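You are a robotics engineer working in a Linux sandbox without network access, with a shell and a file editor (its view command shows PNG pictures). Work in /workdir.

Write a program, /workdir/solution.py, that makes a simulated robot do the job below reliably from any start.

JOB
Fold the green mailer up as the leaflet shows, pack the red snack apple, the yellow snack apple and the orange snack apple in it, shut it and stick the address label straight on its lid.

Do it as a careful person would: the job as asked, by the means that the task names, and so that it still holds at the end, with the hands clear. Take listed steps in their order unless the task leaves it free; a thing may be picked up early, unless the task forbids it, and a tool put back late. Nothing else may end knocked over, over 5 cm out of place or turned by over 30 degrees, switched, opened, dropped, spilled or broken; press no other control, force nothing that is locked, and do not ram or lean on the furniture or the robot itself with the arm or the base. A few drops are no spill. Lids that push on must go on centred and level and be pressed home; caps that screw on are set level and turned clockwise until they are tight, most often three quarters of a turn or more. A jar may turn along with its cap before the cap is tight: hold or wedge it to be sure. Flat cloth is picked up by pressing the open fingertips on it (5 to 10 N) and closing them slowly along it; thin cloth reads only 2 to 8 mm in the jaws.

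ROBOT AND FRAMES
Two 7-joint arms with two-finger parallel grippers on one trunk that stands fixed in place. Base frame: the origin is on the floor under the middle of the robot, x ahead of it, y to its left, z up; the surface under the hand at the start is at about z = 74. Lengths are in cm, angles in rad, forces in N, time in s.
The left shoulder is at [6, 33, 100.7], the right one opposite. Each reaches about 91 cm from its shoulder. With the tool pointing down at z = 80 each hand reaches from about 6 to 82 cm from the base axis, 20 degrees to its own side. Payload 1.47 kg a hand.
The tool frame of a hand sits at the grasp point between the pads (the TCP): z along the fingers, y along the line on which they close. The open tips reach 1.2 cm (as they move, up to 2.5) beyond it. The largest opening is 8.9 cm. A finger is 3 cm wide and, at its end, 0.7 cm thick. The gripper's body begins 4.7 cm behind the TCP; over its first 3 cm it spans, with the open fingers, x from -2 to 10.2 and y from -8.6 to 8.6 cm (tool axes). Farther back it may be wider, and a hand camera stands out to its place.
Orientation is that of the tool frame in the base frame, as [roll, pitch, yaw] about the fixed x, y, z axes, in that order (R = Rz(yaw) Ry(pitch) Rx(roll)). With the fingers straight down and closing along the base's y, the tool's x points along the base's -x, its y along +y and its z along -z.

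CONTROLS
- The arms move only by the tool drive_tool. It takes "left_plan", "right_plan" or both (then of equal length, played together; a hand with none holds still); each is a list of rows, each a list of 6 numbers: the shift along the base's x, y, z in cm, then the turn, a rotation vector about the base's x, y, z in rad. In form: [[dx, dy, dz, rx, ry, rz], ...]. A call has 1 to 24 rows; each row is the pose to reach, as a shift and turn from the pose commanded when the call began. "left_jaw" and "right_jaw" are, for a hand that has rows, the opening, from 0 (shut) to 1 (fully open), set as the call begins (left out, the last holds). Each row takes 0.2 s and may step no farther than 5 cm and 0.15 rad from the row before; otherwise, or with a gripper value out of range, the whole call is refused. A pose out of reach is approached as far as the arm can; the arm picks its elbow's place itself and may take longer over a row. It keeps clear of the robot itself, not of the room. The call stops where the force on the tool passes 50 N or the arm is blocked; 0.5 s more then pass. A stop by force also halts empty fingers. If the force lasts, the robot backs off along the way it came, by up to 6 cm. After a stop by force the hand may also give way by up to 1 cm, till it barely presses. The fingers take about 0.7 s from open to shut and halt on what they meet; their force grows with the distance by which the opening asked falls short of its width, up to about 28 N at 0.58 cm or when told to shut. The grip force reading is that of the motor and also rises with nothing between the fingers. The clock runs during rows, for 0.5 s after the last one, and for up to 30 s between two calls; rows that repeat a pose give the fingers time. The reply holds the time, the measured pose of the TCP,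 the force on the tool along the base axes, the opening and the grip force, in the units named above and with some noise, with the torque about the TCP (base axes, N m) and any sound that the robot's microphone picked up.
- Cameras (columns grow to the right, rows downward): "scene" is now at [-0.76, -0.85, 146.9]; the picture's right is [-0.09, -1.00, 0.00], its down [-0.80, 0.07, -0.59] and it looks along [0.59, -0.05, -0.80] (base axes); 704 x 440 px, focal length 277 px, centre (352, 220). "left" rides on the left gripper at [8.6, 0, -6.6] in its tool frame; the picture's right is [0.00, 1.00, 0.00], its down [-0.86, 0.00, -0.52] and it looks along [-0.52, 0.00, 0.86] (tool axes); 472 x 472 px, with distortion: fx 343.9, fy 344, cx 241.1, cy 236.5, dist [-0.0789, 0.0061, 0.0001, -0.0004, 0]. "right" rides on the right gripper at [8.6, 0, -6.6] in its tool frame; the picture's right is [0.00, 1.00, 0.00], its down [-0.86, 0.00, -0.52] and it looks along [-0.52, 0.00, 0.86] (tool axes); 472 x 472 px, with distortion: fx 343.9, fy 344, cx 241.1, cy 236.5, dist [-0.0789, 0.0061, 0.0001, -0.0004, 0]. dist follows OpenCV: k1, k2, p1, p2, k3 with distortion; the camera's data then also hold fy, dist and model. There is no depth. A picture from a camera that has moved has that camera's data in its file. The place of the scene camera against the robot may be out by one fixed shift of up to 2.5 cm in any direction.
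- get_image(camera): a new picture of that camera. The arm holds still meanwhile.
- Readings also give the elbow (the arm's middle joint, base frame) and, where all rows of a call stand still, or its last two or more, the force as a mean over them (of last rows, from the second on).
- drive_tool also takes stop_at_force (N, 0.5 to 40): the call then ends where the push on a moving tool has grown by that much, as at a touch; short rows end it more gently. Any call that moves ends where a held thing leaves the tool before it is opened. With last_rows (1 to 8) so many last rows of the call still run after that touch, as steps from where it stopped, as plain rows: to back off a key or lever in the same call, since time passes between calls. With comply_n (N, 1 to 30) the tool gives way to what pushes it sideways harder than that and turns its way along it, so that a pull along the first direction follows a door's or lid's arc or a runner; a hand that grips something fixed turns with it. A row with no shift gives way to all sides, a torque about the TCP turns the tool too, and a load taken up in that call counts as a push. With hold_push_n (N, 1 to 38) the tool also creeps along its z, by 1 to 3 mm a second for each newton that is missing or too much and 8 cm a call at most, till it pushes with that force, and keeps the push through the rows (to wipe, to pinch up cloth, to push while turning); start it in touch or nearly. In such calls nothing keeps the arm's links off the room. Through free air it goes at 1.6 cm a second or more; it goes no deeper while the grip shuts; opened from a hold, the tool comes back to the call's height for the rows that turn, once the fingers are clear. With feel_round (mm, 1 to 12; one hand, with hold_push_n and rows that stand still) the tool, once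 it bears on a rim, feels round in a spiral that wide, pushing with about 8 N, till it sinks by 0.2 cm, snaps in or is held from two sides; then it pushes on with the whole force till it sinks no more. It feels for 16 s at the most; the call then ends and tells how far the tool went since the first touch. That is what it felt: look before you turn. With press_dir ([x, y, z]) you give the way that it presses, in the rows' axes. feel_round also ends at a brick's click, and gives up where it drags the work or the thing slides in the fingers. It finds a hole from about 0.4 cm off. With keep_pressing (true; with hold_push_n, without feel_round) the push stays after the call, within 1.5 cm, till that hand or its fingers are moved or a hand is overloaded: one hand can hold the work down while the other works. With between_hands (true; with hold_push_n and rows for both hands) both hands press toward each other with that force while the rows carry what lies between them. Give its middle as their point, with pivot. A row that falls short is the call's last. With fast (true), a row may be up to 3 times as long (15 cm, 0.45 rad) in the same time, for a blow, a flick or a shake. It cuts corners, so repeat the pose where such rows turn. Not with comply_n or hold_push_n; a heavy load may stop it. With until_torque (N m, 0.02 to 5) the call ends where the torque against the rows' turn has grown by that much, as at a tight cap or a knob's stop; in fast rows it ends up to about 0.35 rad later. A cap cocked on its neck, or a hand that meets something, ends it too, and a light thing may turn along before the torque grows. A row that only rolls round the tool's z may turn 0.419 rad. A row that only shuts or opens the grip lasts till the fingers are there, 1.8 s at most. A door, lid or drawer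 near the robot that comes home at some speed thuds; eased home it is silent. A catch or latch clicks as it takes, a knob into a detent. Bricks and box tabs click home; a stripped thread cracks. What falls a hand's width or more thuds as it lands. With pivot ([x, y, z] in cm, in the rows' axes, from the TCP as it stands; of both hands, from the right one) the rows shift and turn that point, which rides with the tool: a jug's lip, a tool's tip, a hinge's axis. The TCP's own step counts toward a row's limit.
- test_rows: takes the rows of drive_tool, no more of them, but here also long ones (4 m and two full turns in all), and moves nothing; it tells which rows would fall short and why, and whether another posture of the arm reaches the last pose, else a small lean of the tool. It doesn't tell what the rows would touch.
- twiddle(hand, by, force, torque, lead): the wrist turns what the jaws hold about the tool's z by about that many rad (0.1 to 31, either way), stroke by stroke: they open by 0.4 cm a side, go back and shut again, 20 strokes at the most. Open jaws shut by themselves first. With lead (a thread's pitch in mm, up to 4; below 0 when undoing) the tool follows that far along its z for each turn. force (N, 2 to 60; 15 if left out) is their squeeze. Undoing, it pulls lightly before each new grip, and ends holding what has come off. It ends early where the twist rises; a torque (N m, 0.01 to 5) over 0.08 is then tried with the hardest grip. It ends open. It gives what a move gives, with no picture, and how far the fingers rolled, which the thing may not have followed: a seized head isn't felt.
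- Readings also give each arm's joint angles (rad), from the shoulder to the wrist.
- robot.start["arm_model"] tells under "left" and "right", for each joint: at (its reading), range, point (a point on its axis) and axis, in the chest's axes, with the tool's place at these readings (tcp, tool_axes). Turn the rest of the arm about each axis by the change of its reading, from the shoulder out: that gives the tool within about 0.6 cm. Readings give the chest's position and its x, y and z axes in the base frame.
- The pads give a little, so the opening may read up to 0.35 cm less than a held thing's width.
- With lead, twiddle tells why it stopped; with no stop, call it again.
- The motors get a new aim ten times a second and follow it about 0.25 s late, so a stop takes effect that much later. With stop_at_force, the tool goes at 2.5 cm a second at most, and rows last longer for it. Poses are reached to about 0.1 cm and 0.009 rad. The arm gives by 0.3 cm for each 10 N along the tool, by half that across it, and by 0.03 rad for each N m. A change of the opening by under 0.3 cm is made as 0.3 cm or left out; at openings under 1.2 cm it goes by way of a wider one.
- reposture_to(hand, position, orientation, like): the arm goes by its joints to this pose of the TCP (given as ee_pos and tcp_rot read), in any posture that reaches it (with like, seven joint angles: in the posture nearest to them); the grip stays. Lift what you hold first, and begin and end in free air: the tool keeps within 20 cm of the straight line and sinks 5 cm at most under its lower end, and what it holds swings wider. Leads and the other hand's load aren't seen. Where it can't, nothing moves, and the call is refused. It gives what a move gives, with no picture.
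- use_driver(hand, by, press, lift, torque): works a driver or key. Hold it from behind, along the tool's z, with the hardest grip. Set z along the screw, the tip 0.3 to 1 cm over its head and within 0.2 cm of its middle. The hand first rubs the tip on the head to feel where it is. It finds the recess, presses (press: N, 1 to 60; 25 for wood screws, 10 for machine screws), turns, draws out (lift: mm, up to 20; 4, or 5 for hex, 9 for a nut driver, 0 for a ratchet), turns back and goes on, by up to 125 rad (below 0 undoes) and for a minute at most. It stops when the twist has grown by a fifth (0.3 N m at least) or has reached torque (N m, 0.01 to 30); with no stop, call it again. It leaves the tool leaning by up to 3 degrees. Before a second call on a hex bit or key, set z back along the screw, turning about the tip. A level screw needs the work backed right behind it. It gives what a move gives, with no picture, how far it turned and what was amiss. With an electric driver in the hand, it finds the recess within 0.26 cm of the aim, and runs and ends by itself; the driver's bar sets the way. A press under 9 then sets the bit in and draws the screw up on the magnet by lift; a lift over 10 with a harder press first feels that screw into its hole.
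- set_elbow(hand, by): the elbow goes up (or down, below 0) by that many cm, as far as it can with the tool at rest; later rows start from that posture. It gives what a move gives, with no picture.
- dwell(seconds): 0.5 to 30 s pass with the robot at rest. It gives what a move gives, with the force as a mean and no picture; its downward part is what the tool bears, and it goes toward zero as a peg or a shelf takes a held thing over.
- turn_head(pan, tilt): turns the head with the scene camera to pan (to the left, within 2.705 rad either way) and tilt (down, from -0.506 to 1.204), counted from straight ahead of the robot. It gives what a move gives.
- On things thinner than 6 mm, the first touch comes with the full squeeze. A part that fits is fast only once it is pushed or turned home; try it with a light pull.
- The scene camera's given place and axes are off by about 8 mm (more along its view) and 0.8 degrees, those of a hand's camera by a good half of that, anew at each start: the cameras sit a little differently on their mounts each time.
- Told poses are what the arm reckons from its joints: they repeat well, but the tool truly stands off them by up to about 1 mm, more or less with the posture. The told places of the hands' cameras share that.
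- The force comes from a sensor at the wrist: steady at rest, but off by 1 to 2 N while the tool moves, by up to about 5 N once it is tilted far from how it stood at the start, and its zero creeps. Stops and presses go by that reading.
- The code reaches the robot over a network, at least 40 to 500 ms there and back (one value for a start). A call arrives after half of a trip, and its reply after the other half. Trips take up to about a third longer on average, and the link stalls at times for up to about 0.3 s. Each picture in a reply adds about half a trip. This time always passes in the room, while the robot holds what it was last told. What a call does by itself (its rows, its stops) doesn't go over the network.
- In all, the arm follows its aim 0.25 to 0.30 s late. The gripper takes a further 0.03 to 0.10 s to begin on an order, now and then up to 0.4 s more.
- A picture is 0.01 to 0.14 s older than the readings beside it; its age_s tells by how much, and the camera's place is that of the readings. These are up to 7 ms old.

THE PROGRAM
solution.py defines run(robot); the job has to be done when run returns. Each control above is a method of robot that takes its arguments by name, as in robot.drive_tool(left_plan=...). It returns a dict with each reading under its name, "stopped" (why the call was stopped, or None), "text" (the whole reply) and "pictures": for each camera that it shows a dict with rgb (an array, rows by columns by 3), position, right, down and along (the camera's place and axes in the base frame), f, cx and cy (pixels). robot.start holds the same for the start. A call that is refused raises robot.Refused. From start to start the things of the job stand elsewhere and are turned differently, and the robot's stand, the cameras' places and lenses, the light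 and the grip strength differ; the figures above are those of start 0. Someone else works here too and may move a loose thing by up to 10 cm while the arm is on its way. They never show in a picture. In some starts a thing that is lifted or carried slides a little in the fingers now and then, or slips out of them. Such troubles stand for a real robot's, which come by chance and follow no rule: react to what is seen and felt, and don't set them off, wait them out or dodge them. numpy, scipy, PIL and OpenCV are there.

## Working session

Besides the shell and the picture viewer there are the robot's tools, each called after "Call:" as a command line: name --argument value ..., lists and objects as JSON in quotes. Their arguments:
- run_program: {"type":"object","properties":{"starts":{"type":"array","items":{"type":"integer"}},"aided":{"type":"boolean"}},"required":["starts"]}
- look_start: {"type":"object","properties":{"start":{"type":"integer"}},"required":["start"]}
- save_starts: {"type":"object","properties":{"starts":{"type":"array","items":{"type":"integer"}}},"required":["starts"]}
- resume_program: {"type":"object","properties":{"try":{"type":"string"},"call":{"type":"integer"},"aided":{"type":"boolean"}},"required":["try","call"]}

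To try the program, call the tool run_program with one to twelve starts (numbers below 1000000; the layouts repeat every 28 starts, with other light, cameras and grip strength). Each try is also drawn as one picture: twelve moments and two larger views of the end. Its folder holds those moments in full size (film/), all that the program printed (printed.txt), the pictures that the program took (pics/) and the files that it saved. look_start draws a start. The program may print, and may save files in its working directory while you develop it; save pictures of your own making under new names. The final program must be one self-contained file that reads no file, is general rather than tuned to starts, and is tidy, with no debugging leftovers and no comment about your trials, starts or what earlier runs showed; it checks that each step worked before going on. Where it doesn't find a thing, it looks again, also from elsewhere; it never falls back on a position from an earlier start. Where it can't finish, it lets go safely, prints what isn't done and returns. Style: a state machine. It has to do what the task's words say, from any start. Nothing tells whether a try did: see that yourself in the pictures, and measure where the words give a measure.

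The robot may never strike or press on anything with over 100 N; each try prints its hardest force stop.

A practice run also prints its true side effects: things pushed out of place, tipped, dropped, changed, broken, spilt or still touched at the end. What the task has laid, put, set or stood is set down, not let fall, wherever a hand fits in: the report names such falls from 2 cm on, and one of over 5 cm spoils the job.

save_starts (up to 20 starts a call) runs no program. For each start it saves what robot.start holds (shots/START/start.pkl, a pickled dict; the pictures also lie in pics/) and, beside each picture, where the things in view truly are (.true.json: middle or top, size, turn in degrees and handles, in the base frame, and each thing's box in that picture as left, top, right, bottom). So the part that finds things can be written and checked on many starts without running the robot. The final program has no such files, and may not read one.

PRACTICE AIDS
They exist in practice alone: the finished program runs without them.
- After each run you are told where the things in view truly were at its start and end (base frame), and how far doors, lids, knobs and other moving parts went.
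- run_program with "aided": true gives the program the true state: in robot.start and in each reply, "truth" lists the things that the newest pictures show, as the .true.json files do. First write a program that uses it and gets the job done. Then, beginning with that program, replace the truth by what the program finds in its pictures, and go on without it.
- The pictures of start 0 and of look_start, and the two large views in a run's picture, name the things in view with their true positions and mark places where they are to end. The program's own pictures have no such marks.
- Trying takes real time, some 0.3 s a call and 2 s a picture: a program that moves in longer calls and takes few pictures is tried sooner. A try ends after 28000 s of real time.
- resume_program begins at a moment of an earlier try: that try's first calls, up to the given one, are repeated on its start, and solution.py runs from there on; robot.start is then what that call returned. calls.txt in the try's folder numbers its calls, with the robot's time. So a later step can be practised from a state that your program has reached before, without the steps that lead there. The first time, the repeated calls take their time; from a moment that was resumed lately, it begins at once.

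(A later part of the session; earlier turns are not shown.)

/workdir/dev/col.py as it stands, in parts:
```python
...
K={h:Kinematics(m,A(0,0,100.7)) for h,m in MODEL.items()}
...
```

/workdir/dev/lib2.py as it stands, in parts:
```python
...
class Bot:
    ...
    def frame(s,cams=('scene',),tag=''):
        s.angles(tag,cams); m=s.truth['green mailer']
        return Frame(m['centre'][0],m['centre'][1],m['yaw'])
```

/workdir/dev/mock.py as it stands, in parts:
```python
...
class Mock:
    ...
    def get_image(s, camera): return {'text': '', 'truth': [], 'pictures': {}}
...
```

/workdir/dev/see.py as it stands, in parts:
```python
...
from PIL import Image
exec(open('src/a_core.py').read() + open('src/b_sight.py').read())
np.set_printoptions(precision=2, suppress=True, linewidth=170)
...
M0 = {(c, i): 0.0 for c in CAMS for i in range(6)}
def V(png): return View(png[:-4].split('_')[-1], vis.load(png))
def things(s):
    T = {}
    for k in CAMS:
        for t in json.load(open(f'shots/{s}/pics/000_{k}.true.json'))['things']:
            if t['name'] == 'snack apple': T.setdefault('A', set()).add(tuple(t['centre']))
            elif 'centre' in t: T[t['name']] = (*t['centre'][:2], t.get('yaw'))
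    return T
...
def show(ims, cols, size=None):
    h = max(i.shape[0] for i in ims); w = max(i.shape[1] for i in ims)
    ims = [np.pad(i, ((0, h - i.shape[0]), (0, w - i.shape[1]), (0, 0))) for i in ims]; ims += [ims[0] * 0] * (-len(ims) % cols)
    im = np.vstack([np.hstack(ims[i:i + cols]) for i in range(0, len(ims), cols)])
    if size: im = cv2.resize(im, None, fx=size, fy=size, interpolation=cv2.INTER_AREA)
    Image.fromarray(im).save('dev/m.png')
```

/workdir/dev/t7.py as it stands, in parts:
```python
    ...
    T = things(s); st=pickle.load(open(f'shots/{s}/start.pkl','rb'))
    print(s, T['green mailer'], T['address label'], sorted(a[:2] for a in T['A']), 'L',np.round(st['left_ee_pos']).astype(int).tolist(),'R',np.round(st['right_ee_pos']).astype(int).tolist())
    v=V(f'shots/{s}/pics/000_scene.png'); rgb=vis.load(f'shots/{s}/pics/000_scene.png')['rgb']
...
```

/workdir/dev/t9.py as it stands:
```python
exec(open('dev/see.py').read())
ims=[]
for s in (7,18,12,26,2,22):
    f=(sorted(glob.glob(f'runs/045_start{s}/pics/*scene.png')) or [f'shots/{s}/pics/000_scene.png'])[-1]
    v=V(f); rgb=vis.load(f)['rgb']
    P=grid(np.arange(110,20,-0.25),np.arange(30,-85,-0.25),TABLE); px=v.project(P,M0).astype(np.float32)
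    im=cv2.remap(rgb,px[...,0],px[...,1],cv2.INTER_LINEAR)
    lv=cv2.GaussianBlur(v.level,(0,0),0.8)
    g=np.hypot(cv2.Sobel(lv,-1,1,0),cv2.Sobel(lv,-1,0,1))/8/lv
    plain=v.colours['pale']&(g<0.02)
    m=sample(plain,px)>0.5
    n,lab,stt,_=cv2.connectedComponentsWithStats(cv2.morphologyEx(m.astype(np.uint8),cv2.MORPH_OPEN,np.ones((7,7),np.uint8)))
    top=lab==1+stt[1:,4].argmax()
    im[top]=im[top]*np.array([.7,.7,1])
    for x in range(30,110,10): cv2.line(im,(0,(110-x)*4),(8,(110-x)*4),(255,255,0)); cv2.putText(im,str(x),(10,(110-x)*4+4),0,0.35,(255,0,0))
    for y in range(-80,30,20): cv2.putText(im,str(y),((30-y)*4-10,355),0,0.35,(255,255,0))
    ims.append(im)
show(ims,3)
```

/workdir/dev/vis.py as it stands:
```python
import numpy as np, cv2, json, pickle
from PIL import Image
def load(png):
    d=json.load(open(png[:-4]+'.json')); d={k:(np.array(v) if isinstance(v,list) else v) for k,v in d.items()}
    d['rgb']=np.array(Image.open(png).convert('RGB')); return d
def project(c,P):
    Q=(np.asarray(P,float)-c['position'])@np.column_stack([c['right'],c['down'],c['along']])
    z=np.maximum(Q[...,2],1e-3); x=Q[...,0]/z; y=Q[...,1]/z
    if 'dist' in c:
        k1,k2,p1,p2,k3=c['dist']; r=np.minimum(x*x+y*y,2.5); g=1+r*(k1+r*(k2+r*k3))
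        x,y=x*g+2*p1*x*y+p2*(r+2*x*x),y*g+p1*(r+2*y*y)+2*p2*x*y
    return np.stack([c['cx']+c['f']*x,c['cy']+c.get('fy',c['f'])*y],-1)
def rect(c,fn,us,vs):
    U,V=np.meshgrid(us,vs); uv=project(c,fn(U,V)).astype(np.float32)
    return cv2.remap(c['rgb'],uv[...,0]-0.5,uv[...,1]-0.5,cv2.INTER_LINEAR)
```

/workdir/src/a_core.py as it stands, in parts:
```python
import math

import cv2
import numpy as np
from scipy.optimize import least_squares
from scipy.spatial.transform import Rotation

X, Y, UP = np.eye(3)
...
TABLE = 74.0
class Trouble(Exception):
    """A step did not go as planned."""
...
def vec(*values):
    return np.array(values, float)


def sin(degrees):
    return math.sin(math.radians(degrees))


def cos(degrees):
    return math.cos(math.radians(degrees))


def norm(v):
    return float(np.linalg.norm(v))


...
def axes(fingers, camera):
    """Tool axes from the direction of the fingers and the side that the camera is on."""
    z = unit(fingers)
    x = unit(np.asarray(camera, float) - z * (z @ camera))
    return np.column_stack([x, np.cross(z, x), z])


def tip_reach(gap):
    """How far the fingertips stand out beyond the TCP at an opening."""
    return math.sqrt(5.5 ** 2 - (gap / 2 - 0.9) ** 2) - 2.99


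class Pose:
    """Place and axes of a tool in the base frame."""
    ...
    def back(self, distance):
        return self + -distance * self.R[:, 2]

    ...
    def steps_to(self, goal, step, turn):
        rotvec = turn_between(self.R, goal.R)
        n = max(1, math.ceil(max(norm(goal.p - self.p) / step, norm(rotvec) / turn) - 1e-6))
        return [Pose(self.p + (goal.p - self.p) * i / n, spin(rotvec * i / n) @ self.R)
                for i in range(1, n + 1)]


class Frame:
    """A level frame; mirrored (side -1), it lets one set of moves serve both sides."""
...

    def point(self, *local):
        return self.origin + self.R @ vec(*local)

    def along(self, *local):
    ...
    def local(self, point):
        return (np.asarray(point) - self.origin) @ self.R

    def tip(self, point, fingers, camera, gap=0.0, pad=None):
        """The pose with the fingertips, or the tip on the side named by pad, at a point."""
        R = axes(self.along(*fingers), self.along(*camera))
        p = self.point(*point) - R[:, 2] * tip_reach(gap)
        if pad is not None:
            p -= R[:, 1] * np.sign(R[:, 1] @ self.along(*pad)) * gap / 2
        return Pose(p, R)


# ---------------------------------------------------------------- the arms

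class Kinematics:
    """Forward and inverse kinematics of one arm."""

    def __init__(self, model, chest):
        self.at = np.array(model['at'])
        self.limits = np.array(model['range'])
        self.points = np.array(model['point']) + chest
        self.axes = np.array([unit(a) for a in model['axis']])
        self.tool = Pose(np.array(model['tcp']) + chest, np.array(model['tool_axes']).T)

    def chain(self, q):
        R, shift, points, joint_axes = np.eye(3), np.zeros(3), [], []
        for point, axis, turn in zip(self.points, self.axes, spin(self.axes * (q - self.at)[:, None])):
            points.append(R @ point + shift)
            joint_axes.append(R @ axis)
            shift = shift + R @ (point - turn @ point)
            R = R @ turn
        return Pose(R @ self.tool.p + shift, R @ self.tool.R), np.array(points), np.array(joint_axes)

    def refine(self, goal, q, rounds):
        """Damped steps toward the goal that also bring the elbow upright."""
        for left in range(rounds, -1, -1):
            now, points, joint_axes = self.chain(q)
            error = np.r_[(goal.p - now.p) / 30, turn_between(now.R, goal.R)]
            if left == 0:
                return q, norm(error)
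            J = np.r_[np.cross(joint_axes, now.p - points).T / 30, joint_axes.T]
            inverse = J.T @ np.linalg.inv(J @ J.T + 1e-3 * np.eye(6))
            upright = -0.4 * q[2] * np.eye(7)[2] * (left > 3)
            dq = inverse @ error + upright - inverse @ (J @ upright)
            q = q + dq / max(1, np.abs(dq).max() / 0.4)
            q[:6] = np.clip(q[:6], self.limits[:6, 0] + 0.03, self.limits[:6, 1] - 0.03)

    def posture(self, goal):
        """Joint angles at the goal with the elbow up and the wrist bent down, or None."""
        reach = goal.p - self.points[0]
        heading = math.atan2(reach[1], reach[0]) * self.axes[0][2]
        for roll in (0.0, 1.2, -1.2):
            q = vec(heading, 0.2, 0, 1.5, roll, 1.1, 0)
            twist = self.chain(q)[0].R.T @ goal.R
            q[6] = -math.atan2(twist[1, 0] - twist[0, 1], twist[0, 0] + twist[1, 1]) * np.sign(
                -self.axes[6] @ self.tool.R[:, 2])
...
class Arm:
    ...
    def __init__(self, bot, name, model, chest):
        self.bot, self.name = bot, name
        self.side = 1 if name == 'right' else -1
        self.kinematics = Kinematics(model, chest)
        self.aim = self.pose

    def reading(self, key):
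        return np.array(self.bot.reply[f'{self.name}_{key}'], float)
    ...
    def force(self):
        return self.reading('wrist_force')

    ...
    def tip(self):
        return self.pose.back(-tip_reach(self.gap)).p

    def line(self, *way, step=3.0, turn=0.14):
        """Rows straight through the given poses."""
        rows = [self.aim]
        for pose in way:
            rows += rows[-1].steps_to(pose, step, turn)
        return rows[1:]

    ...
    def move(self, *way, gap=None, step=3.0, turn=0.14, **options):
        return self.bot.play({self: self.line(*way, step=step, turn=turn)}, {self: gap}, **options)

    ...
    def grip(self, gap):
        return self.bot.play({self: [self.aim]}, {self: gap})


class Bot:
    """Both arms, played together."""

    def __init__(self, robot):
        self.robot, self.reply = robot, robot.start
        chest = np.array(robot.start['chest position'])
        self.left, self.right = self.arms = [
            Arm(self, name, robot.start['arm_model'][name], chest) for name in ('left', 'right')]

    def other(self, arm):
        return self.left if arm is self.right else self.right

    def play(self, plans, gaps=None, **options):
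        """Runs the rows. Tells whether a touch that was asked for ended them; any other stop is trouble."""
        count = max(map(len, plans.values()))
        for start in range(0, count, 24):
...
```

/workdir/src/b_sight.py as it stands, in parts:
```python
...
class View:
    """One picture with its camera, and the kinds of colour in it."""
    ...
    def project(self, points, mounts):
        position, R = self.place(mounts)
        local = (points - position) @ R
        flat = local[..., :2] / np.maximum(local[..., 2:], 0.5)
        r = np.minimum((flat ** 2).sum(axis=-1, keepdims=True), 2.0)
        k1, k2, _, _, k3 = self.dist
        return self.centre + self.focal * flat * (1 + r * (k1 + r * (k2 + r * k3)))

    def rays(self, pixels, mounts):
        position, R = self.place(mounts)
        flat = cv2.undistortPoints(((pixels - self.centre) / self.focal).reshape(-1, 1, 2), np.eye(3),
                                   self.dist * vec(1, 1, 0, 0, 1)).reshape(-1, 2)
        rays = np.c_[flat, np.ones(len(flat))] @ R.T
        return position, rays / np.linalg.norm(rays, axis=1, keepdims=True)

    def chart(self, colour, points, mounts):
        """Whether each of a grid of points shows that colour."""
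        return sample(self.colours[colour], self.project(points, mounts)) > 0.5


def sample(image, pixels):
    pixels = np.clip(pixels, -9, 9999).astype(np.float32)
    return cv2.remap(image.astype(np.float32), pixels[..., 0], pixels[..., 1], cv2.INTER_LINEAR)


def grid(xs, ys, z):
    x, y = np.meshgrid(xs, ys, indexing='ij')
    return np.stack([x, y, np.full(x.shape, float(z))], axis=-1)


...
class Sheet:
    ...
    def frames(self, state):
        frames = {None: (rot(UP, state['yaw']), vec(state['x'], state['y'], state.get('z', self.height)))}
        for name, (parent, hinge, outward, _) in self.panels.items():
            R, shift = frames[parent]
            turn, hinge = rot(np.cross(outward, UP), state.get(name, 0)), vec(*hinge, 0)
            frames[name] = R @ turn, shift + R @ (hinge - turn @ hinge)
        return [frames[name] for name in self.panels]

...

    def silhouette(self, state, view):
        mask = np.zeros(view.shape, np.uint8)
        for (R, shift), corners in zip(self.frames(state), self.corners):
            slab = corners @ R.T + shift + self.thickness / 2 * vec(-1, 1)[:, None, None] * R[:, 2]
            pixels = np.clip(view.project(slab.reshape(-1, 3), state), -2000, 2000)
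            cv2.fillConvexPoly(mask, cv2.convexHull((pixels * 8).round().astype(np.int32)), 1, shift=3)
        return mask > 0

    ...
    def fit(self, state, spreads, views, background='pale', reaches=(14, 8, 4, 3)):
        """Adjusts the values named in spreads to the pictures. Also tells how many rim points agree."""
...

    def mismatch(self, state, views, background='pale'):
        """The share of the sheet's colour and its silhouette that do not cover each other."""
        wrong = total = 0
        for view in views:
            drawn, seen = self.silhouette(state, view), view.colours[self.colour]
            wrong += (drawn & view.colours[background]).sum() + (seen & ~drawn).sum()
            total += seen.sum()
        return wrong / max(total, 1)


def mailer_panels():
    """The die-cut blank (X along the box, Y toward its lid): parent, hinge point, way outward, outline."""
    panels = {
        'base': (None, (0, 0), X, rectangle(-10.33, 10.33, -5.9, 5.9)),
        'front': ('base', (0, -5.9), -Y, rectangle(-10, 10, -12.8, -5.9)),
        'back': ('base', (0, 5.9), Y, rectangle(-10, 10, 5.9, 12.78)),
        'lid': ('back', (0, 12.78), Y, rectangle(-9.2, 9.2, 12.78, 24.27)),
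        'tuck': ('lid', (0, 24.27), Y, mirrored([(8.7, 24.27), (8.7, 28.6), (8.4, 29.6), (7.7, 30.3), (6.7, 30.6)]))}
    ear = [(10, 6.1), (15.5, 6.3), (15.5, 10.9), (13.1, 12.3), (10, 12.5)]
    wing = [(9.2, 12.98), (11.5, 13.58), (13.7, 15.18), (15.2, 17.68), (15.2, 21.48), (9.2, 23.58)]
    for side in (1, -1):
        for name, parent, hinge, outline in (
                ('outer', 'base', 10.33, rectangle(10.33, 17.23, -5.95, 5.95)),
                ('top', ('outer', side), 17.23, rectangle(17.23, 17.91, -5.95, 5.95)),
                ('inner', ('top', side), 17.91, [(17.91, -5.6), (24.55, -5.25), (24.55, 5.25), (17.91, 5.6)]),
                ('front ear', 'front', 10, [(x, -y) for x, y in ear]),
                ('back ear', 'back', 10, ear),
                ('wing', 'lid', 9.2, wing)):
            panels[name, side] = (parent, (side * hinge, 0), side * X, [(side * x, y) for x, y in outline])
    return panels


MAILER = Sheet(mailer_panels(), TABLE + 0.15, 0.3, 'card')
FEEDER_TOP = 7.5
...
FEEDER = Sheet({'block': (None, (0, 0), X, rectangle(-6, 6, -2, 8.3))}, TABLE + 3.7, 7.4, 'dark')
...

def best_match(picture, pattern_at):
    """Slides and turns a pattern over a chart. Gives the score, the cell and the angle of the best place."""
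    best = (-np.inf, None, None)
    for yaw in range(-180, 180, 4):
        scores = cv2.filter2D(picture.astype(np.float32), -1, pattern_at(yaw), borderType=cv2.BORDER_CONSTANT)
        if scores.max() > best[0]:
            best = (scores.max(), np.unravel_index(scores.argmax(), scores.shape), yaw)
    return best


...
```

View /workdir/dev/m.png

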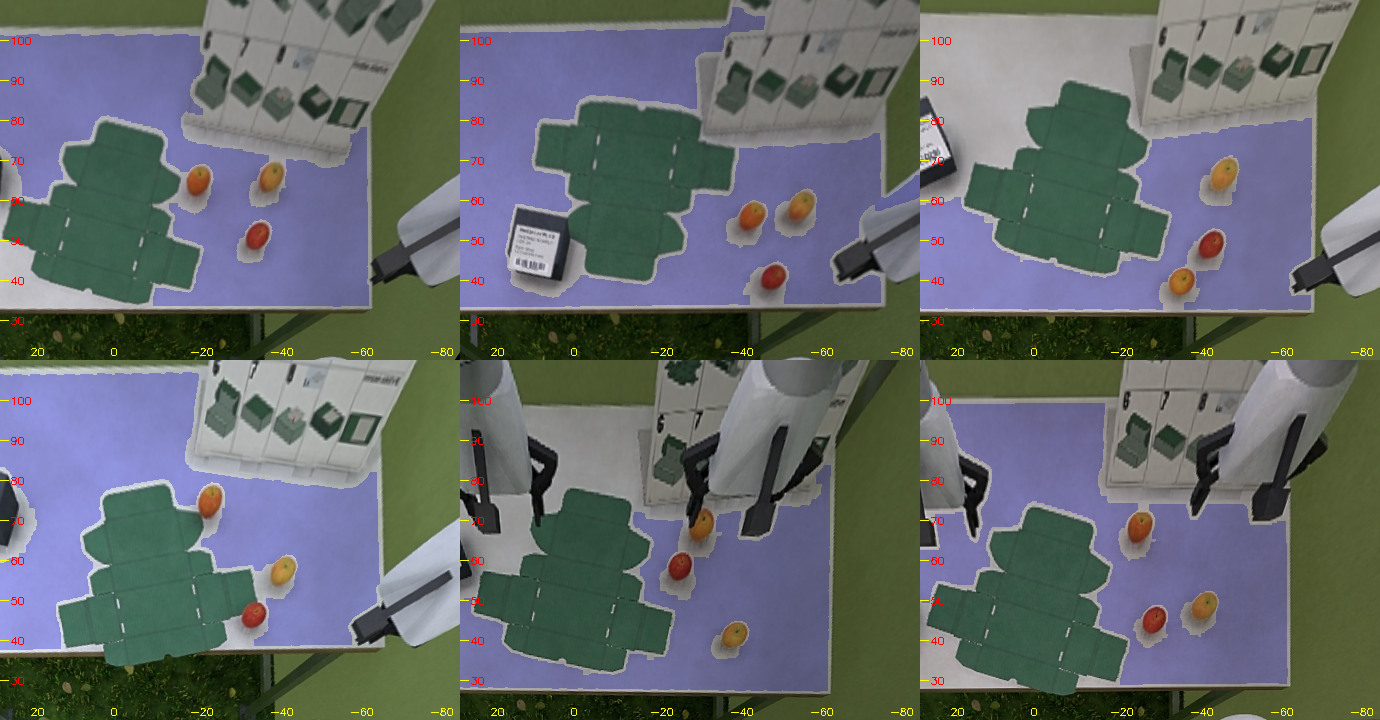

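```bash
cd /workdir
cut -c1-170 runs/020_start7/printed.txt | head -14; echo; cut -c1-170 runs/023_start7/printed.txt | head -8; echo; cut -c1-170 runs/031_start7/printed.txt | head -12; echo; cut -c1-190 runs/044_start7/printed.txt | grep -v ANG | head -24
cat > dev/t10.py <<'EOF'
exec(open('dev/col.py').read())
k=K['left']; print(k.limits.round(2).tolist()); print(k.points.round(1).tolist())
for lean in (0,5,10,20):
  for z in (76.4,82,87,94,101):
    out=[]
    for cam in ((0,1,0),(1,0,0),(0,-1,0)):
        r=55
        while k.posture(Pose(vec(6+r*cos(-25),33+r*sin(-25),z),axes(vec(cos(-25)*sin(lean),sin(-25)*sin(lean),-cos(lean)),cam))) is not None: r+=0.5
        out.append(r-.5)
    print(lean,z,out)
EOF
python3 dev/t10.py
```

```text
in t=11.7 l: tip=[-13.29  13.32   0.03] F=[0.1 0.3 0. ] g=0.0 r: tip=[13.34 13.26  0.06] F=[-0.1  0.2  0.1] g=0.0
seat t=14.1 l: tip=[-12.75  13.17   0.03] F=[-0.4 -0.  -0.1] g=0.0 r: tip=[12.73 13.29  0.06] F=[0.7 0.3 0. ] g=0.0
ANG seat M=(48.5, 3.3, 74.1, -104.0, 0)
moved t=16.9 l: tip=[-12.78  13.2    0.01] F=[-1.7  0.  -0.2] g=0.0 r: tip=[12.74 13.14  0.06] F=[ 1.1 -0.   0.6] g=0.0
ANG moved M=(39.6, 1.8, 74.2, -90.0, 0)
ANG caged M=(40.1, 2.7, 74.2, -90.0, 0)
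ANG seesaw M=(39.8, 2.7, 76.1, -90.0, 13) front=-3.7
held t=39.0 l: tip=[-8.12 -1.84  1.18] F=[-5.5 -6.8 22.8] g=0.0 r: tip=[ 4.15 26.79  6.19] F=[ 0.5  0.5 -0.6] g=8.88
ANG held M=(40.0, 2.8, 74.1, -90.0, 0) front=1.2 lid=4.0 back=5.6
[ 0.48  0.07  0.16  2.69 -2.35  0.36 -0.15]
133 t=46.9 l: tip=[-7.98 -1.8   1.19] F=[-2.8 -7.8 18.8] g=0.0 r: tip=[ 7.38 -9.98 16.2 ] F=[-0.5  8.4 13.5] g=5.25
[ 0.21 -0.05  0.03  2.54  1.11  1.34 -2.69]
ANG 133 M=(39.7, 2.5, 74.1, -91.0, 0) tuck flap=14.1 front=1.2 back=121.7 lid=11.0
ANG back M=(39.7, 2.5, 74.1, -92.0, 0) front=1.2 back=58.0 tuck flap=1.4

   press [-5.2  4.6 22.9]
   press [-4.2  3.8 19.3]
   press [-3.3  2.9 15.3]
held t=60.7 l: tip=[2.63 3.38 0.87] F=[-2.8 -3.4 15.3] g=0.0
ANG held M=(39.7, 2.5, 74.1, -92.0, 0) back=57.5 front=1.2
123 t=71.7 l: tip=[2.68 3.88 0.9 ] F=[-0.2  4.5 12.1] g=0.0 r: tip=[ 3.13 -4.7   4.27] F=[ 0.5 -3.9  0.8] g=0.0
ANG  M=(40.2, 2.5, 74.1, -92.0, 0) back=55.8 front=117.6
123 later t=82.8 r: tip=[ 3.12 -4.69  4.27] F=[ 0.2 -3.5  0.5] g=0.0

held t=124.6 l: tip=[1.77 4.4  1.06] F=[-1.8 -4.7 12.9] g=0.0
140 t=131.8 l: tip=[1.81 4.48 1.04] F=[ 0.2 -2.3 11.4] g=0.0 r: tip=[ 1.93 -2.62  4.59] F=[-1.5 -2.9  4.6] g=0.0
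150 t=133.1 l: tip=[1.8  4.5  1.04] F=[-0.3 -1.9 11.5] g=0.0 r: tip=[ 1.92 -2.13  4.07] F=[ 1.2 -6.1 10.6] g=0.0
160 t=134.3 l: tip=[1.78 4.55 1.05] F=[ 0.4 -1.  10.6] g=0.0 r: tip=[ 1.94 -1.73  3.58] F=[ 2.4 -8.5 17.4] g=0.0
ANG 160 (48.4, -0.2, 74.1, -90.0, 0) LfrontE=-36 RfrontE=-36 back=52 front=150
168 t=135.8 l: tip=[1.78 4.55 1.04] F=[ 0.2 -1.1 11.1] g=0.0 r: tip=[ 1.92 -1.29  2.75] F=[ 1.  -4.7 13.5] g=0.0
174 t=137.0 l: tip=[1.78 4.55 1.05] F=[ 0.4 -0.6 10.5] g=0.0 r: tip=[ 1.94 -1.26  2.56] F=[ 3.5 -9.  23.1] g=0.0
179 t=138.2 l: tip=[1.78 4.55 1.05] F=[ 0.4 -0.3 10.1] g=0.0 r: tip=[ 1.92 -1.22  2.52] F=[  5.3 -12.3  31.1] g=0.0
ANG 179 (48.4, -0.2, 74.1, -90.0, 0) LfrontE=-79 RfrontE=-79 back=52 front=162
ANG rest (48.4, -0.2, 74.1, -90.0, 0) LfrontE=-41 RfrontE=-41 back=52 front=93
ANG free (48.3, -0.1, 74.1, -90.0, 0) LfrontE=-41 RfrontE=-41 back=52 front=93 tuck flap=1
ANG ear a (48.2, -0.1, 74.2, -90.0, 0) LfrontE=-41 RfrontE=-39 back=52 front=80

cap t=552.6 l: tip=[-0.61  7.52  5.25] F=[ 0.7  2.2 -0.2] g=0.0 r: tip=[ 0.98 -0.86  9.68] F=[ 1.  -3.   2.4] g=7.08
cap t=554.7 l: tip=[-0.6   7.49  5.25] F=[ 0.2  1.7 -0.3] g=0.0 r: tip=[ 0.95 -0.96  9.2 ] F=[ 3.1 -0.9 11.7] g=7.29
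cap t=556.6 l: tip=[-0.52  7.45  5.25] F=[ 1.2  0.5 -0.6] g=0.0 r: tip=[ 0.94 -1.22  8.77] F=[ 1.2  0.9 11. ] g=7.23
eased t=558.6 l: tip=[-0.56  7.46  5.25] F=[ 0.8  0.1 -0.5] g=0.0 r: tip=[ 0.97 -2.26  8.51] F=[0.  2.5 6.1] g=8.61
thumb t=560.8 l: tip=[-0.56  7.46  5.25] F=[ 1.1 -0.1 -0.4] g=0.0 r: tip=[ 0.95 -5.2   7.96] F=[-0.2  1.9  4. ] g=8.55
pressed t=564.3 l: tip=[-0.55  7.47  5.25] F=[ 0.8 -0.  -0.6] g=0.0 r: tip=[ 0.92 -6.66  6.82] F=[1.4 3.2 9.3] g=8.67
label t=588.7 l: tip=[-2.63 -3.91  8.83] F=[0.9 0.6 1.4] g=0.03
peel t=591.3 l: tip=[-1.24 -2.95 11.25] F=[ 1.  -0.8 -1. ] g=0.03
(44.8, -10.6, 85.7, -98.0, 36)
lay t=598.8 l: tip=[-2.62 -2.73 12.5 ] F=[ 0.8 -0.5 -1.4] g=0.03
(44.8, -10.7, 84.3, -97.0, 36) (44.1, -8.6, 74.1, -92.0, 0)
lay t=600.1 l: tip=[-2.73 -3.11 11.94] F=[ 1.3 -1.1 -1.6] g=0.03
(44.6, -10.6, 83.9, -95.0, 32) (44.1, -8.6, 74.1, -92.0, 0)
lay t=601.6 l: tip=[-2.65 -3.54 11.2 ] F=[ 1.5 -0.8 -1. ] g=0.03
(44.3, -10.7, 83.3, -94.0, 25) (44.1, -8.6, 74.1, -92.0, 0)
lay t=603.2 l: tip=[-2.66 -3.79 10.34] F=[ 0.7 -0.9 -1.4] g=0.03
(44.1, -10.7, 82.9, -93.0, 17) (44.1, -8.6, 74.1, -92.0, 0)
lay t=604.5 l: tip=[-2.65 -3.8   9.64] F=[ 1.2 -1.1 -1.5] g=0.03
(44.1, -10.7, 82.6, -93.0, 11) (44.1, -8.6, 74.1, -92.0, 0)
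lay t=605.8 l: tip=[-2.64 -3.83  8.96] F=[ 0.9 -1.  -1.4] g=0.03
(44.0, -10.7, 82.2, -93.0, 5) (44.1, -8.6, 74.1, -92.0, 0)
dab t=617.1 l: tip=[-2.71 -3.78  8.89] F=[ 1.2 -0.9 -1. ] g=0.03 r: tip=[3.24 3.39 7.23] F=[0.  0.  0.6] g=0.0
off t=620.1 l: tip=[-4.65 -6.21 10.07] F=[ 0.7 -0.8 -0.6] g=1.59 r: tip=[3.24 3.39 7.24] F=[-0.2  0.1  0.5] g=0.0
(43.9, -10.6, 81.0, -92.0, 2)
[[-3.05, 3.05], [-2.02, 2.06], [-3.05, 3.05], [-0.05, 3.16], [-3.05, 3.05], [-1.66, 3.11], [-3.05, 3.05]]
[[6.0, 33.0, 100.7], [6.0, 33.0, 100.7], [4.8, 33.6, 130.0], [9.3, 30.8, 130.2], [39.0, 12.5, 126.8], [39.0, 12.5, 126.8], [45.5, 8.5, 117.1]]
0 76.4 [72.5, 72.5, 72.5]
0 82 [72.0, 72.0, 72.0]
0 87 [71.5, 71.5, 71.5]
0 94 [70.0, 70.0, 70.0]
0 101 [67.5, 67.5, 67.5]
5 76.4 [74.5, 74.5, 74.5]
5 82 [74.5, 74.5, 74.5]
5 87 [73.5, 73.5, 73.5]
5 94 [72.0, 72.0, 72.0]
5 101 [70.0, 70.0, 70.0]
10 76.4 [76.5, 76.5, 76.5]
10 82 [76.5, 76.5, 76.5]
10 87 [76.0, 76.0, 76.0]
10 94 [74.5, 74.5, 74.5]
10 101 [72.5, 72.5, 72.5]
20 76.4 [80.5, 80.5, 80.5]
20 82 [80.5, 80.5, 80.5]
20 87 [80.0, 80.0, 80.0]
20 94 [79.0, 79.0, 79.0]
20 101 [77.0, 77.0, 77.0]
```

```bash
cd /workdir && grep -E '^(lid|upright|curl|deep|shut|front flat|back flat|eased)' runs/036_start7/printed.txt | cut -c1-170; grep -m3 -i 'click' runs/036_start7/printed.txt | cut -c1-250; grep -h -i 'STOP' runs/0*/printed.txt | cut -c1-170 | sort | uniq -c | sort -rn | head -8; grep -E '^(put|pinch|wing|tuck|lid down)' runs/043_start7/printed.txt | cut -c1-170; python3 - <<'EOF'
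exec(open('dev/see.py').read())
v=V(sorted(glob.glob('runs/045_start26/pics/*scene.png'))[-1])
eye,r=v.rays(np.array([[361,72],[477,71],[359,159],[470,160.]]),M0)
bl,br=[eye+q*(74.5-eye[2])/q[2] for q in r[2:]]
w=br-bl
for q,b in ((r[0],bl),(r[1],br)):
    t=((b-eye)@w)/(q@w); print(b, eye+t*q)
f=least_squares(lambda t:(eye+t[1]*r[1])-(eye+t[0]*r[0])-w,[100,100]); print(eye+f.x[0]*r[0],eye+f.x[1]*r[1])
EOF
```

```text
lid t=194.9 r: tip=[ 6.97 16.19 13.37] F=[ 0.1 -0.  -0.1] g=0.33
front flat t=207.2 l: tip=[ 6.23 -4.79  2.24] F=[-0.7  2.1 -0.1] g=0.0 r: tip=[-6.94 16.11 13.31] F=[-0.2 -2.2  0. ] g=0.33
back flat t=216.1 l: tip=[6.29 7.15 4.22] F=[ 2.  -4.   5.1] g=0.0 r: tip=[-7.15 16.37 13.3 ] F=[-2.4  2.4  0. ] g=0.27
lid t=230.2 l: tip=[ 7.01 16.26 13.38] F=[-1.3  0.5 -0.3] g=0.33
front flat t=250.5 l: tip=[-6.97 16.2  13.4 ] F=[ 1.2 -1.7 -0.3] g=0.27 r: tip=[ 6.19 -4.84  2.16] F=[0.2 1.8 0.2] g=0.0
back flat t=259.4 l: tip=[-7.17 16.4  13.35] F=[-0.7  2.4 -0.3] g=0.33 r: tip=[6.25 7.06 4.19] F=[ 2.8 -4.2  6.6] g=0.0
upright t=282.9 l: tip=[ 6.97  5.96 16.86] F=[-1.   0.1  9.1] g=0.33
curl t=290.3 l: tip=[-6.97  5.97 16.85] F=[ 1.7 -0.1  8.7] g=0.33 r: tip=[ 5.67 -1.04  6.44] F=[-0.4 -0.1  4.9] g=0.0
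deep t=313.3 l: tip=[-6.99  5.98 16.85] F=[ 1.5 -0.3  8.5] g=0.33 r: tip=[ 8.75 -1.03  0.92] F=[-0.9 -0.3  1.7] g=3.72
shut t=319.4 l: tip=[-6.91  5.97 16.82] F=[ 2.  -0.2  8.8] g=0.27 r: tip=[ 9.98 -0.91  1.02] F=[-1.3  0.5  3.3] g=0.93
eased t=325.2 l: tip=[-7.01  7.   16.88] F=[ 1.2 -1.  -1.2] g=0.33
lid t=332.0 r: tip=[ 6.95  6.98 16.86] F=[-0.  -1.4  0.3] g=0.27
upright t=354.8 r: tip=[ 6.96  5.85 16.83] F=[-0.1  0.3  7. ] g=0.33
curl t=362.2 l: tip=[ 5.74 -0.91  6.46] F=[-0.7 -0.9  3.5] g=0.0 r: tip=[-6.95  5.82 16.83] F=[-0.3 -0.1  6.7] g=0.27
deep t=385.6 l: tip=[ 8.83 -0.99  0.96] F=[-1.1  0.8  1.3] g=3.75 r: tip=[-6.95  5.84 16.85] F=[-0.2 -0.   8.8] g=0.33
shut t=390.8 l: tip=[10.15 -0.94  1.03] F=[ 2.3 -1.2  5.1] g=0.93 r: tip=[-6.98  5.85 16.84] F=[-0.4  0.6  8.4] g=0.27
  !! heard: click, click
  !! heard: click, click
     12 dict_keys(['stopped', 'text', 'taken', 'truth', 'pictures'])
      9     raise Trouble(stopped or f'the {short[0]} arm fell short')
      3   STOP stopped in row 3 (left hand): the arm was blocked (hand on something outside); the command
      2 STOP stopped in row 4 (right hand): the held thing left the tool; the commanded pose is now the measured one
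      2 STOP stopped in row 4 (left hand): the force on the tool passed its limit at 50 N (the readings are from after the stop); the commanded pose is now the measured one
      1 up t=24.9 left p=[52.2  10.1  77.84] err=[-0.14  0.1  -0.7 ] F=[ 0.3  0.  -0.4] M=[-0.03, 0.06, -0.02] gap=0.0 stop=None
      1 up pad [  3.99 -10.97   1.78] F [-0.1  -0.03  0.  ] L [0.31 2.76 2.53] [ 0.97 -0.15  1.5 ] stopped in row 3 (right hand):
      1 turn t=17.8 left p=[48.44  3.54 75.51] err=[0. 0. 0.] F=[1.  0.8 6. ] M=[0.1, 0.07, -0.11] gap=8.91 stop=None
put t=415.5 r: tip=[-4.56  2.19  2.09] F=[-0.6  0.2 -0.3] g=5.19
put t=433.6 r: tip=[3.97 2.18 2.  ] F=[-0.5  0.2 -0.5] g=5.19
put t=451.0 r: tip=[-0.35 -2.41  2.09] F=[-0.2  0.4 -1. ] g=5.28
wing flat t=479.9 l: tip=[-7.13  6.18 16.9 ] F=[-1.2  3.1 -0.9] g=0.33 r: tip=[ 4.41  4.45 12.75] F=[ 1.1 -3.8  1.3] g=0.0
pinch t=493.0 l: tip=[-7.    5.93 16.87] F=[ 0.2 -0.  -0.6] g=0.33 r: tip=[ 6.24  5.76 14.97] F=[ 0.9 -0.6  0.4] g=0.69
wing flat t=511.4 l: tip=[ 4.42  4.55 12.78] F=[ 0.9 -3.3 -0.1] g=0.0 r: tip=[-6.32  5.81 14.96] F=[-1.7  1.8  0.2] g=0.69
tuck 60 t=523.0 l: tip=[ 2.99  3.58 21.61] F=[-0.4  2.1  3.6] g=0.0 r: tip=[-6.26  5.64 14.97] F=[-0.5 -2.6  0.3] g=0.69
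tuck t=525.1 l: tip=[ 3.11  0.26 17.51] F=[-0.6  0.3  3.5] g=0.0 r: tip=[-6.24  5.68 14.96] F=[-0.3 -1.5  0.2] g=0.69
lid down t=531.5 r: tip=[ 6.2  -1.02 10.96] F=[0.9 0.3 4.4] g=0.69
[ 86.28 -17.82  74.5 ] [ 89.37 -18.34 105.5 ]
[ 79.3  -59.14  74.5 ] [ 99.5  -62.55  98.18]
[106.96 -21.64  97.32] [100.21 -62.99  97.83]
```

```bash
cd /workdir && cp -r src src_ctx5 && python3 - <<'EOF'
s=open('src/a_core.py').read()
s=s.replace('''import math

import cv2
import numpy as np
from scipy.optimize import least_squares
''','''"""Folds the mailer, packs the three apples, shuts the lid and sticks the label on it."""
import collections
import functools
import itertools
import math

import cv2
import numpy as np
from scipy.optimize import least_squares
from scipy.spatial import cKDTree
''')
s=s.replace('''def norm(v):''','''def signed(degrees):
    return (degrees + 180) % 360 - 180


def norm(v):''')
s=s.replace('''    def point(self, *local):
        return self.origin + self.R @ vec(*local)
''','''    def near(self, other, distance, degrees):
        return norm(self.origin - other.origin) < distance and abs(signed(self.yaw - other.yaw)) < degrees

    def point(self, *local):
        return self.origin + self.R @ vec(*local)
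''')
s=s.replace('''        return Pose(p, R)


# ---------------------------------------------------------------- the arms
''','''        return Pose(p, R)

    def touch(self, point, normal, fingers, camera):
        """The pose with the leading corner of the shut fingertips at a point of a face."""
        R = axes(fingers, camera)
        lead = R[:, :2] @ (vec(1.45, 0.7) * np.clip(8 * normal @ R[:, :2], -1, 1))
        return self.tip(vec(*point) + lead, fingers, camera)


# ---------------------------------------------------------------- the arms

@functools.lru_cache
def hand_shape(gap):
    """Points on the fingers, the camera and the wrist, in the tool frame."""
    reach, half = tip_reach(gap), gap / 2
    finger = [(half + 0.7, reach), (half + 1, reach - 2.5), (half + 2.2, reach - 4.3), (half + 3.7, reach - 5.8),
              (max(half + 4.1, 5.5), -7), (max(half + 2.5, 5.5), -9)]
    points = [(x, side * y, z) for x in (-1.6, 1.6) for side in (-1, 1) for y, z in finger]
    points += itertools.product((6.5, 10.2), (-2.3, 2.3), (-4.7, -7.4, -10))
    points += [(4.6 * cos(a), 4.6 * sin(a), z) for a in range(0, 360, 45) for z in range(-30, -9, 4)]
    return np.array(points)


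def hand_points(pose, gap):
    return hand_shape(gap) @ pose.R.T + pose.p

''')
s=s.replace('''                return q
        return None

''','''                return q
        return None

    def follows(self, way):
        """Whether the arm gets through these poses with some room left in its joints."""
        q = self.posture(way[0])
        if q is None:
            return False
        for start, end in zip(way[:1] + way, way):
            for pose in start.steps_to(end, 6, 0.25):
                q, error = self.refine(pose, q, 4)
                if error > 0.01 or not 0.5 < q[3] < 2.95 or q[5] < 0.15 or max(abs(q[4]), abs(q[6])) > 2.92:
                    return False
        return True

''')
s=s.replace('''        self.kinematics = Kinematics(model, chest)
        self.aim = self.pose
''','''        self.kinematics = Kinematics(model, chest)
        self.shoulder = self.kinematics.points[0]
        self.aim = self.pose
''')
s=s.replace('''        return self.bot.play({self: [self.aim]}, {self: gap})

''','''        return self.bot.play({self: [self.aim]}, {self: gap})

    def press(self, pose, force):
        """Sets the fingertips down at a pose and bears on them with that force."""
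        self.move(pose + 0.5 * UP)
        idle = self.force[2]
        self.move(pose + -0.2 * UP, step=0.25)
        self.bear(idle + force)

    def bear(self, force):
        """Goes down or up a little till the upward force on the tool reads about so much."""
        for _ in range(5):
            miss = force - self.force[2]
            if abs(miss) < 3:
                return
            self.move(self.aim + -UP * np.clip(miss / 32, -0.3, 0.3))

''')
open('src/a_core.py','w').write(s)

s=open('src/b_sight.py').read()
s=s.replace('''    def silhouette(self, state, view):''','''    def surface(self, state):
        """Points on the panels' edges and in their middles."""
        return np.concatenate([np.r_[rims[::2, 0], corners.mean(axis=0, keepdims=True)] @ R.T + shift
                               for (R, shift), rims, corners in zip(self.frames(state), self.rims, self.corners)])

    def silhouette(self, state, view):''')
i=s.index('    def mismatch(self'); j=s.index('def mailer_panels')
s=s[:i].rstrip()+'\n\n\n'+s[j:]
s=s.replace('''def best_match(''','''def frame_of(state):
    return Frame(state['x'], state['y'], state['yaw'])


def placed(state, frame):
    return {**state, 'x': frame.x, 'y': frame.y, 'yaw': frame.yaw}


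def grown(mask, cells):
    disc = cv2.getStructuringElement(cv2.MORPH_ELLIPSE, (2 * cells + 1, 2 * cells + 1))
    return cv2.dilate(mask.astype(np.uint8), disc) > 0


def largest_patch(mask):
    _, labels, stats, _ = cv2.connectedComponentsWithStats(mask.astype(np.uint8))
    return labels == 1 + stats[1:, 4].argmax() if len(stats) > 1 else mask


def best_match(''')
s+='''

class Room:
    """What stays where it is: the table's edges, the leaflet on its stand and the label feeder."""

    CELL = 0.25
    POINTS = grid(np.arange(15, 115, CELL), np.arange(-95, 95, CELL), TABLE)

    def __init__(self, view, state, feeder, apples):
        self.feeder = frame_of(feeder)
        xs, ys = self.POINTS[:, 0, 0], self.POINTS[0, :, 1]
        pixels = view.project(self.POINTS, state)
        level = cv2.GaussianBlur(view.level, (0, 0), 0.8)
        plain = view.colours['pale'] & (np.hypot(*np.gradient(level)) < 0.02 * level)
        covered = sample(grown(MAILER.silhouette(state, view) | FEEDER.silhouette({**state, **feeder}, view), 5),
                         pixels) > 0.5
        for apple in apples:
            covered |= np.linalg.norm(self.POINTS[..., :2] - apple, axis=-1) < 7
        plain = sample(plain, pixels) > 0.5
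        top = largest_patch(grown(~grown(~(plain | covered), 4), 4))
        bare = grown(top & plain, 6) & view.chart('pale', self.POINTS, state)
        columns = np.flatnonzero((top & plain).sum(axis=0) > 60)
        front = xs[bare[:, columns].argmax(axis=0)] - self.CELL / 2
        if len(columns) < 200:
            raise Trouble('the table top is not in sight')
        self.line = vec(0, np.percentile(front, 35))
        for width in (3, 1.5, 0.7):
            near = np.abs(front - self.edge(ys[columns])) < width
            self.line = np.polyfit(ys[columns][near], front[near], 1)
        depth = self.POINTS[..., 0] - self.edge(self.POINTS[..., 1])
        self.right = float(np.median(ys[bare[(xs > self.edge(0) + 12) & (xs < self.edge(0) + 36)].argmax(axis=1)]))
        clutter = ~top & (depth > 25) & (depth < 64) & (ys > self.right + 3) & (ys < ys[columns[-1]] - 10)
        leaflet = np.zeros(top.shape, np.uint8)
        cells = cv2.findNonZero(largest_patch(grown(~grown(~clutter, 8), 8)).astype(np.uint8))
        if cells is not None:
            cv2.fillConvexPoly(leaflet, cv2.convexHull(cells), 1)
        self.to_leaflet = self.CELL * cv2.distanceTransform(1 - np.maximum.accumulate(leaflet), cv2.DIST_L2, 5)

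    def edge(self, y):
        """The x of the table's front edge."""
        return np.polyval(self.line, y)

    def clearance(self, points):
        """How near the points come to the feeder or to the leaflet, which leans back."""
        beyond = np.abs(self.feeder.local(points) - vec(0, 3.15, 0)) - vec(6, 5.15, FEEDER_TOP)
        height = points[:, 2:] - TABLE
        cells = ((points[:, :2] - height * vec(0.35, 0) - self.POINTS[0, 0, :2]) / self.CELL).astype(int)
        cells = np.clip(cells, 0, np.array(self.to_leaflet.shape) - 1)
        return min(np.linalg.norm(np.maximum(beyond, 0), axis=1).min(),
                   1 + self.to_leaflet[cells[:, 0], cells[:, 1]].min() - 0.5)


class Eyes:
    """The cameras, and what they have shown of the mailer."""

    CAMERAS = {'scene': 1.0, 'left': 0.6, 'right': 0.6}

    def __init__(self, robot):
        self.robot, self.views, self.backdrop = robot, [], False
        self.state = {(camera, i): 0.0 for camera in self.CAMERAS for i in range(6)}

    @property
    def box(self):
        return frame_of(self.state)

    def view(self, camera):
        return View(camera, self.robot.get_image(camera=camera)['pictures'][camera])

    def calibrate(self, views):
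        """Finds the flat blank and the errors of the cameras' mounts together."""
        spreads = {'x': 3, 'y': 3, 'yaw': 5}
        for camera, scale in self.CAMERAS.items():
            spreads.update({(camera, i): scale * spread for i, spread in enumerate((0.6, 0.6, 1.2) + 3 * (0.014,))})
        state, count = MAILER.fit(self.state, spreads, views, reaches=(30, 20, 14, 8, 4, 3, 3))
        if min(MAILER.fit(state, {'x': 0.01}, [view], reaches=(3,))[1] for view in views) < 35:
            raise Trouble('the pictures of the blank do not agree')
        self.state = state
        self.backdrop = grown(views[0].colours['card'], 2) & ~grown(MAILER.silhouette(state, views[0]), 6)

    def stray(self, state):
        """The share of the card in the scene picture that lies outside the mailer's outline."""
        card = self.views[0].colours['card'] & ~self.backdrop
        return (card & ~grown(MAILER.silhouette(state, self.views[0]), 3)).sum() / max(card.sum(), 1)

    def track(self, *arms, **hinges):
        """Looks with the head and these arms, and brings the mailer's place and the named hinges up to date."""
        self.views = [self.view(camera) for camera in ('scene', *(arm.name for arm in arms))]
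        spreads = {'x': 1.5, 'y': 1.5, 'yaw': 4, **hinges}
        state, count = MAILER.fit(self.state, spreads, self.views)
        if count < 50 or self.stray(state) > 0.04:
            trials = [MAILER.fit(placed(self.state, Frame(*(vec(self.box.x, self.box.y, self.box.yaw) + step))),
                                 {'x': 5, 'y': 5, 'yaw': 12, **hinges}, self.views[:1], reaches=(20, 14, 8))[0]
                      for step in itertools.product((-7, 0, 7), (-7, 0, 7), (-20, 0, 20))]
            state, count = MAILER.fit(min([state, *trials], key=self.mismatch), spreads, self.views)
        if count < 50 or self.stray(state) > 0.15:
            raise Trouble('the mailer does not look as expected')
        self.state = state
        return self.box

    def mismatch(self, state):
        """How many pixels of the last pictures speak against a state, as a share of the mailer's own."""
        total = 0
        for view in self.views:
            drawn = MAILER.silhouette(state, view)
            card = view.colours['card'] & ~self.backdrop if view.camera == 'scene' else view.colours['card']
            total += ((drawn & view.colours['pale']).sum() + (card & ~drawn).sum()) / max(card.sum(), 2000)
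        return total

    def angle(self, hinge, choices):
        """The angle of a hinge that suits the last pictures best; in doubt, the one believed so far."""
        believed = self.state.get(hinge, 0)
        self.state[hinge] = min([believed, *choices], key=lambda angle: self.mismatch(
            {**self.state, hinge: angle}) + 4e-5 * abs(angle - believed))
        return self.state[hinge]
'''
open('src/b_sight.py','w').write(s)
EOF
cat > dev/t11.py <<'EOF'
exec(open('dev/see.py').read())
import pickle
ims=[]; R={}
for s in range(28):
    f=(sorted(glob.glob(f'runs/045_start{s}/pics/*scene.png')) or [f'shots/{s}/pics/000_scene.png'])[-1]
    v=V(f); rgb=vis.load(f)['rgb']; T=things(s)
    st={**M0, **dict(zip(('x','y','yaw'),T['green mailer']))}
    st,n=MAILER.fit(st,{('scene',i):sp for i,sp in enumerate((1.5,1.5,1.5,.014,.014,.014))},[v],reaches=(20,14,8,4,3))
    fd=dict(zip(('x','y','yaw'),T['address label'])); ap=[np.array(a[:2]) for a in T['A']]
    t=time.time(); r=Room(v,st,fd,ap)
    cells=np.argwhere(r.to_leaflet==0); P=Room.POINTS[cells[:,0],cells[:,1]]
    print(s,n,r.line.round(3),round(r.right,1),'leaflet x',P[:,0].min().round(1),'y',P[:,1].max(),P[:,1].min(),round(time.time()-t,2))
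    R[s]=(r.line,r.right,r.to_leaflet==0,T)
    px=v.project(Room.POINTS,st).astype(np.float32); im=cv2.remap(rgb,px[...,0],px[...,1],cv2.INTER_LINEAR)
    im[(r.to_leaflet>0)&(r.to_leaflet<.6)]=(255,0,0); im[np.abs(Room.POINTS[...,0]-r.edge(Room.POINTS[...,1]))<.25]=(255,0,255); im[np.abs(Room.POINTS[...,1]-r.right)<.25]=(0,0,255)
    ims.append(im[::-1,::-1][40:,260:])
pickle.dump(R,open('dev/rooms.pkl','wb'))
show(ims,6,0.52)
EOF
python3 dev/t11.py
```

```text
0 182 [-0.01 31.79] -70.2 leaflet x 69.5 y -11.0 -67.0 0.08
1 178 [-0.01 36.77] -70.0 leaflet x 69.0 y -18.5 -66.75 0.07
2 201 [-0.   26.95] -59.5 leaflet x 65.5 y -10.0 -56.25 0.07
3 148 [ 0.01 36.88] -69.5 leaflet x 73.8 y -23.5 -66.25 0.06
4 178 [ 0.   36.86] -70.0 leaflet x 61.8 y -16.25 -66.75 0.07
5 201 [ 0.  31.7] -59.8 leaflet x 64.8 y -14.25 -56.5 0.07
6 159 [-0.  26.8] -70.0 leaflet x 68.2 y -17.75 -66.75 0.07
7 204 [-0.01 31.9 ] -65.2 leaflet x 68.5 y -16.75 -62.0 0.07
8 181 [ 0.   36.78] -55.0 leaflet x 66.0 y -4.0 -51.75 0.07
9 183 [-0.01 41.86] -59.8 leaflet x 67.2 y -5.0 -56.5 0.07
10 185 [ 0.   36.81] -65.0 leaflet x 66.5 y -6.75 -61.75 0.07
11 175 [ 0.01 36.84] -69.8 leaflet x 63.0 y -17.5 -66.5 0.07
12 202 [ 0.  31.9] -69.8 leaflet x 74.5 y -23.5 -66.5 0.07
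13 163 [-0.01 36.79] -60.0 leaflet x 83.2 y -7.75 -56.75 0.07
14 206 [ 0.  14.9] -94.5 leaflet x 40.0 y -74.0 -91.25 0.07
15 184 [-0.01 41.81] -59.8 leaflet x 78.5 y -13.75 -56.5 0.07
16 164 [-0.   31.87] -69.5 leaflet x 64.0 y -20.75 -66.25 0.07
17 202 [ 0.   31.81] -92.4 leaflet x 56.8 y -25.75 -89.25 0.07
18 197 [-0.   31.63] -95.0 leaflet x 60.2 y -28.0 -91.75 0.08
19 175 [-0.   36.74] -64.8 leaflet x 66.0 y -14.25 -61.5 0.08
20 200 [-0.   26.81] -59.5 leaflet x 61.8 y -11.25 -56.25 0.08
21 174 [-0.   31.67] -65.5 leaflet x 63.5 y -13.25 -62.25 0.07
22 186 [ 0.   26.91] -64.9 leaflet x 67.5 y -17.0 -61.75 0.07
23 156 [ 0.01 36.8 ] -64.5 leaflet x 69.2 y -4.5 -61.25 0.07
24 192 [ 0.   14.88] -90.9 leaflet x 40.0 y -68.75 -87.75 0.07
25 192 [-0.01 31.86] -65.0 leaflet x 75.0 y -11.5 -61.75 0.08
26 156 [ 0.   36.86] -70.0 leaflet x 77.5 y -20.5 -66.75 0.07
27 178 [ 0.   36.87] -64.8 leaflet x 65.5 y -13.25 -61.5 0.08
```

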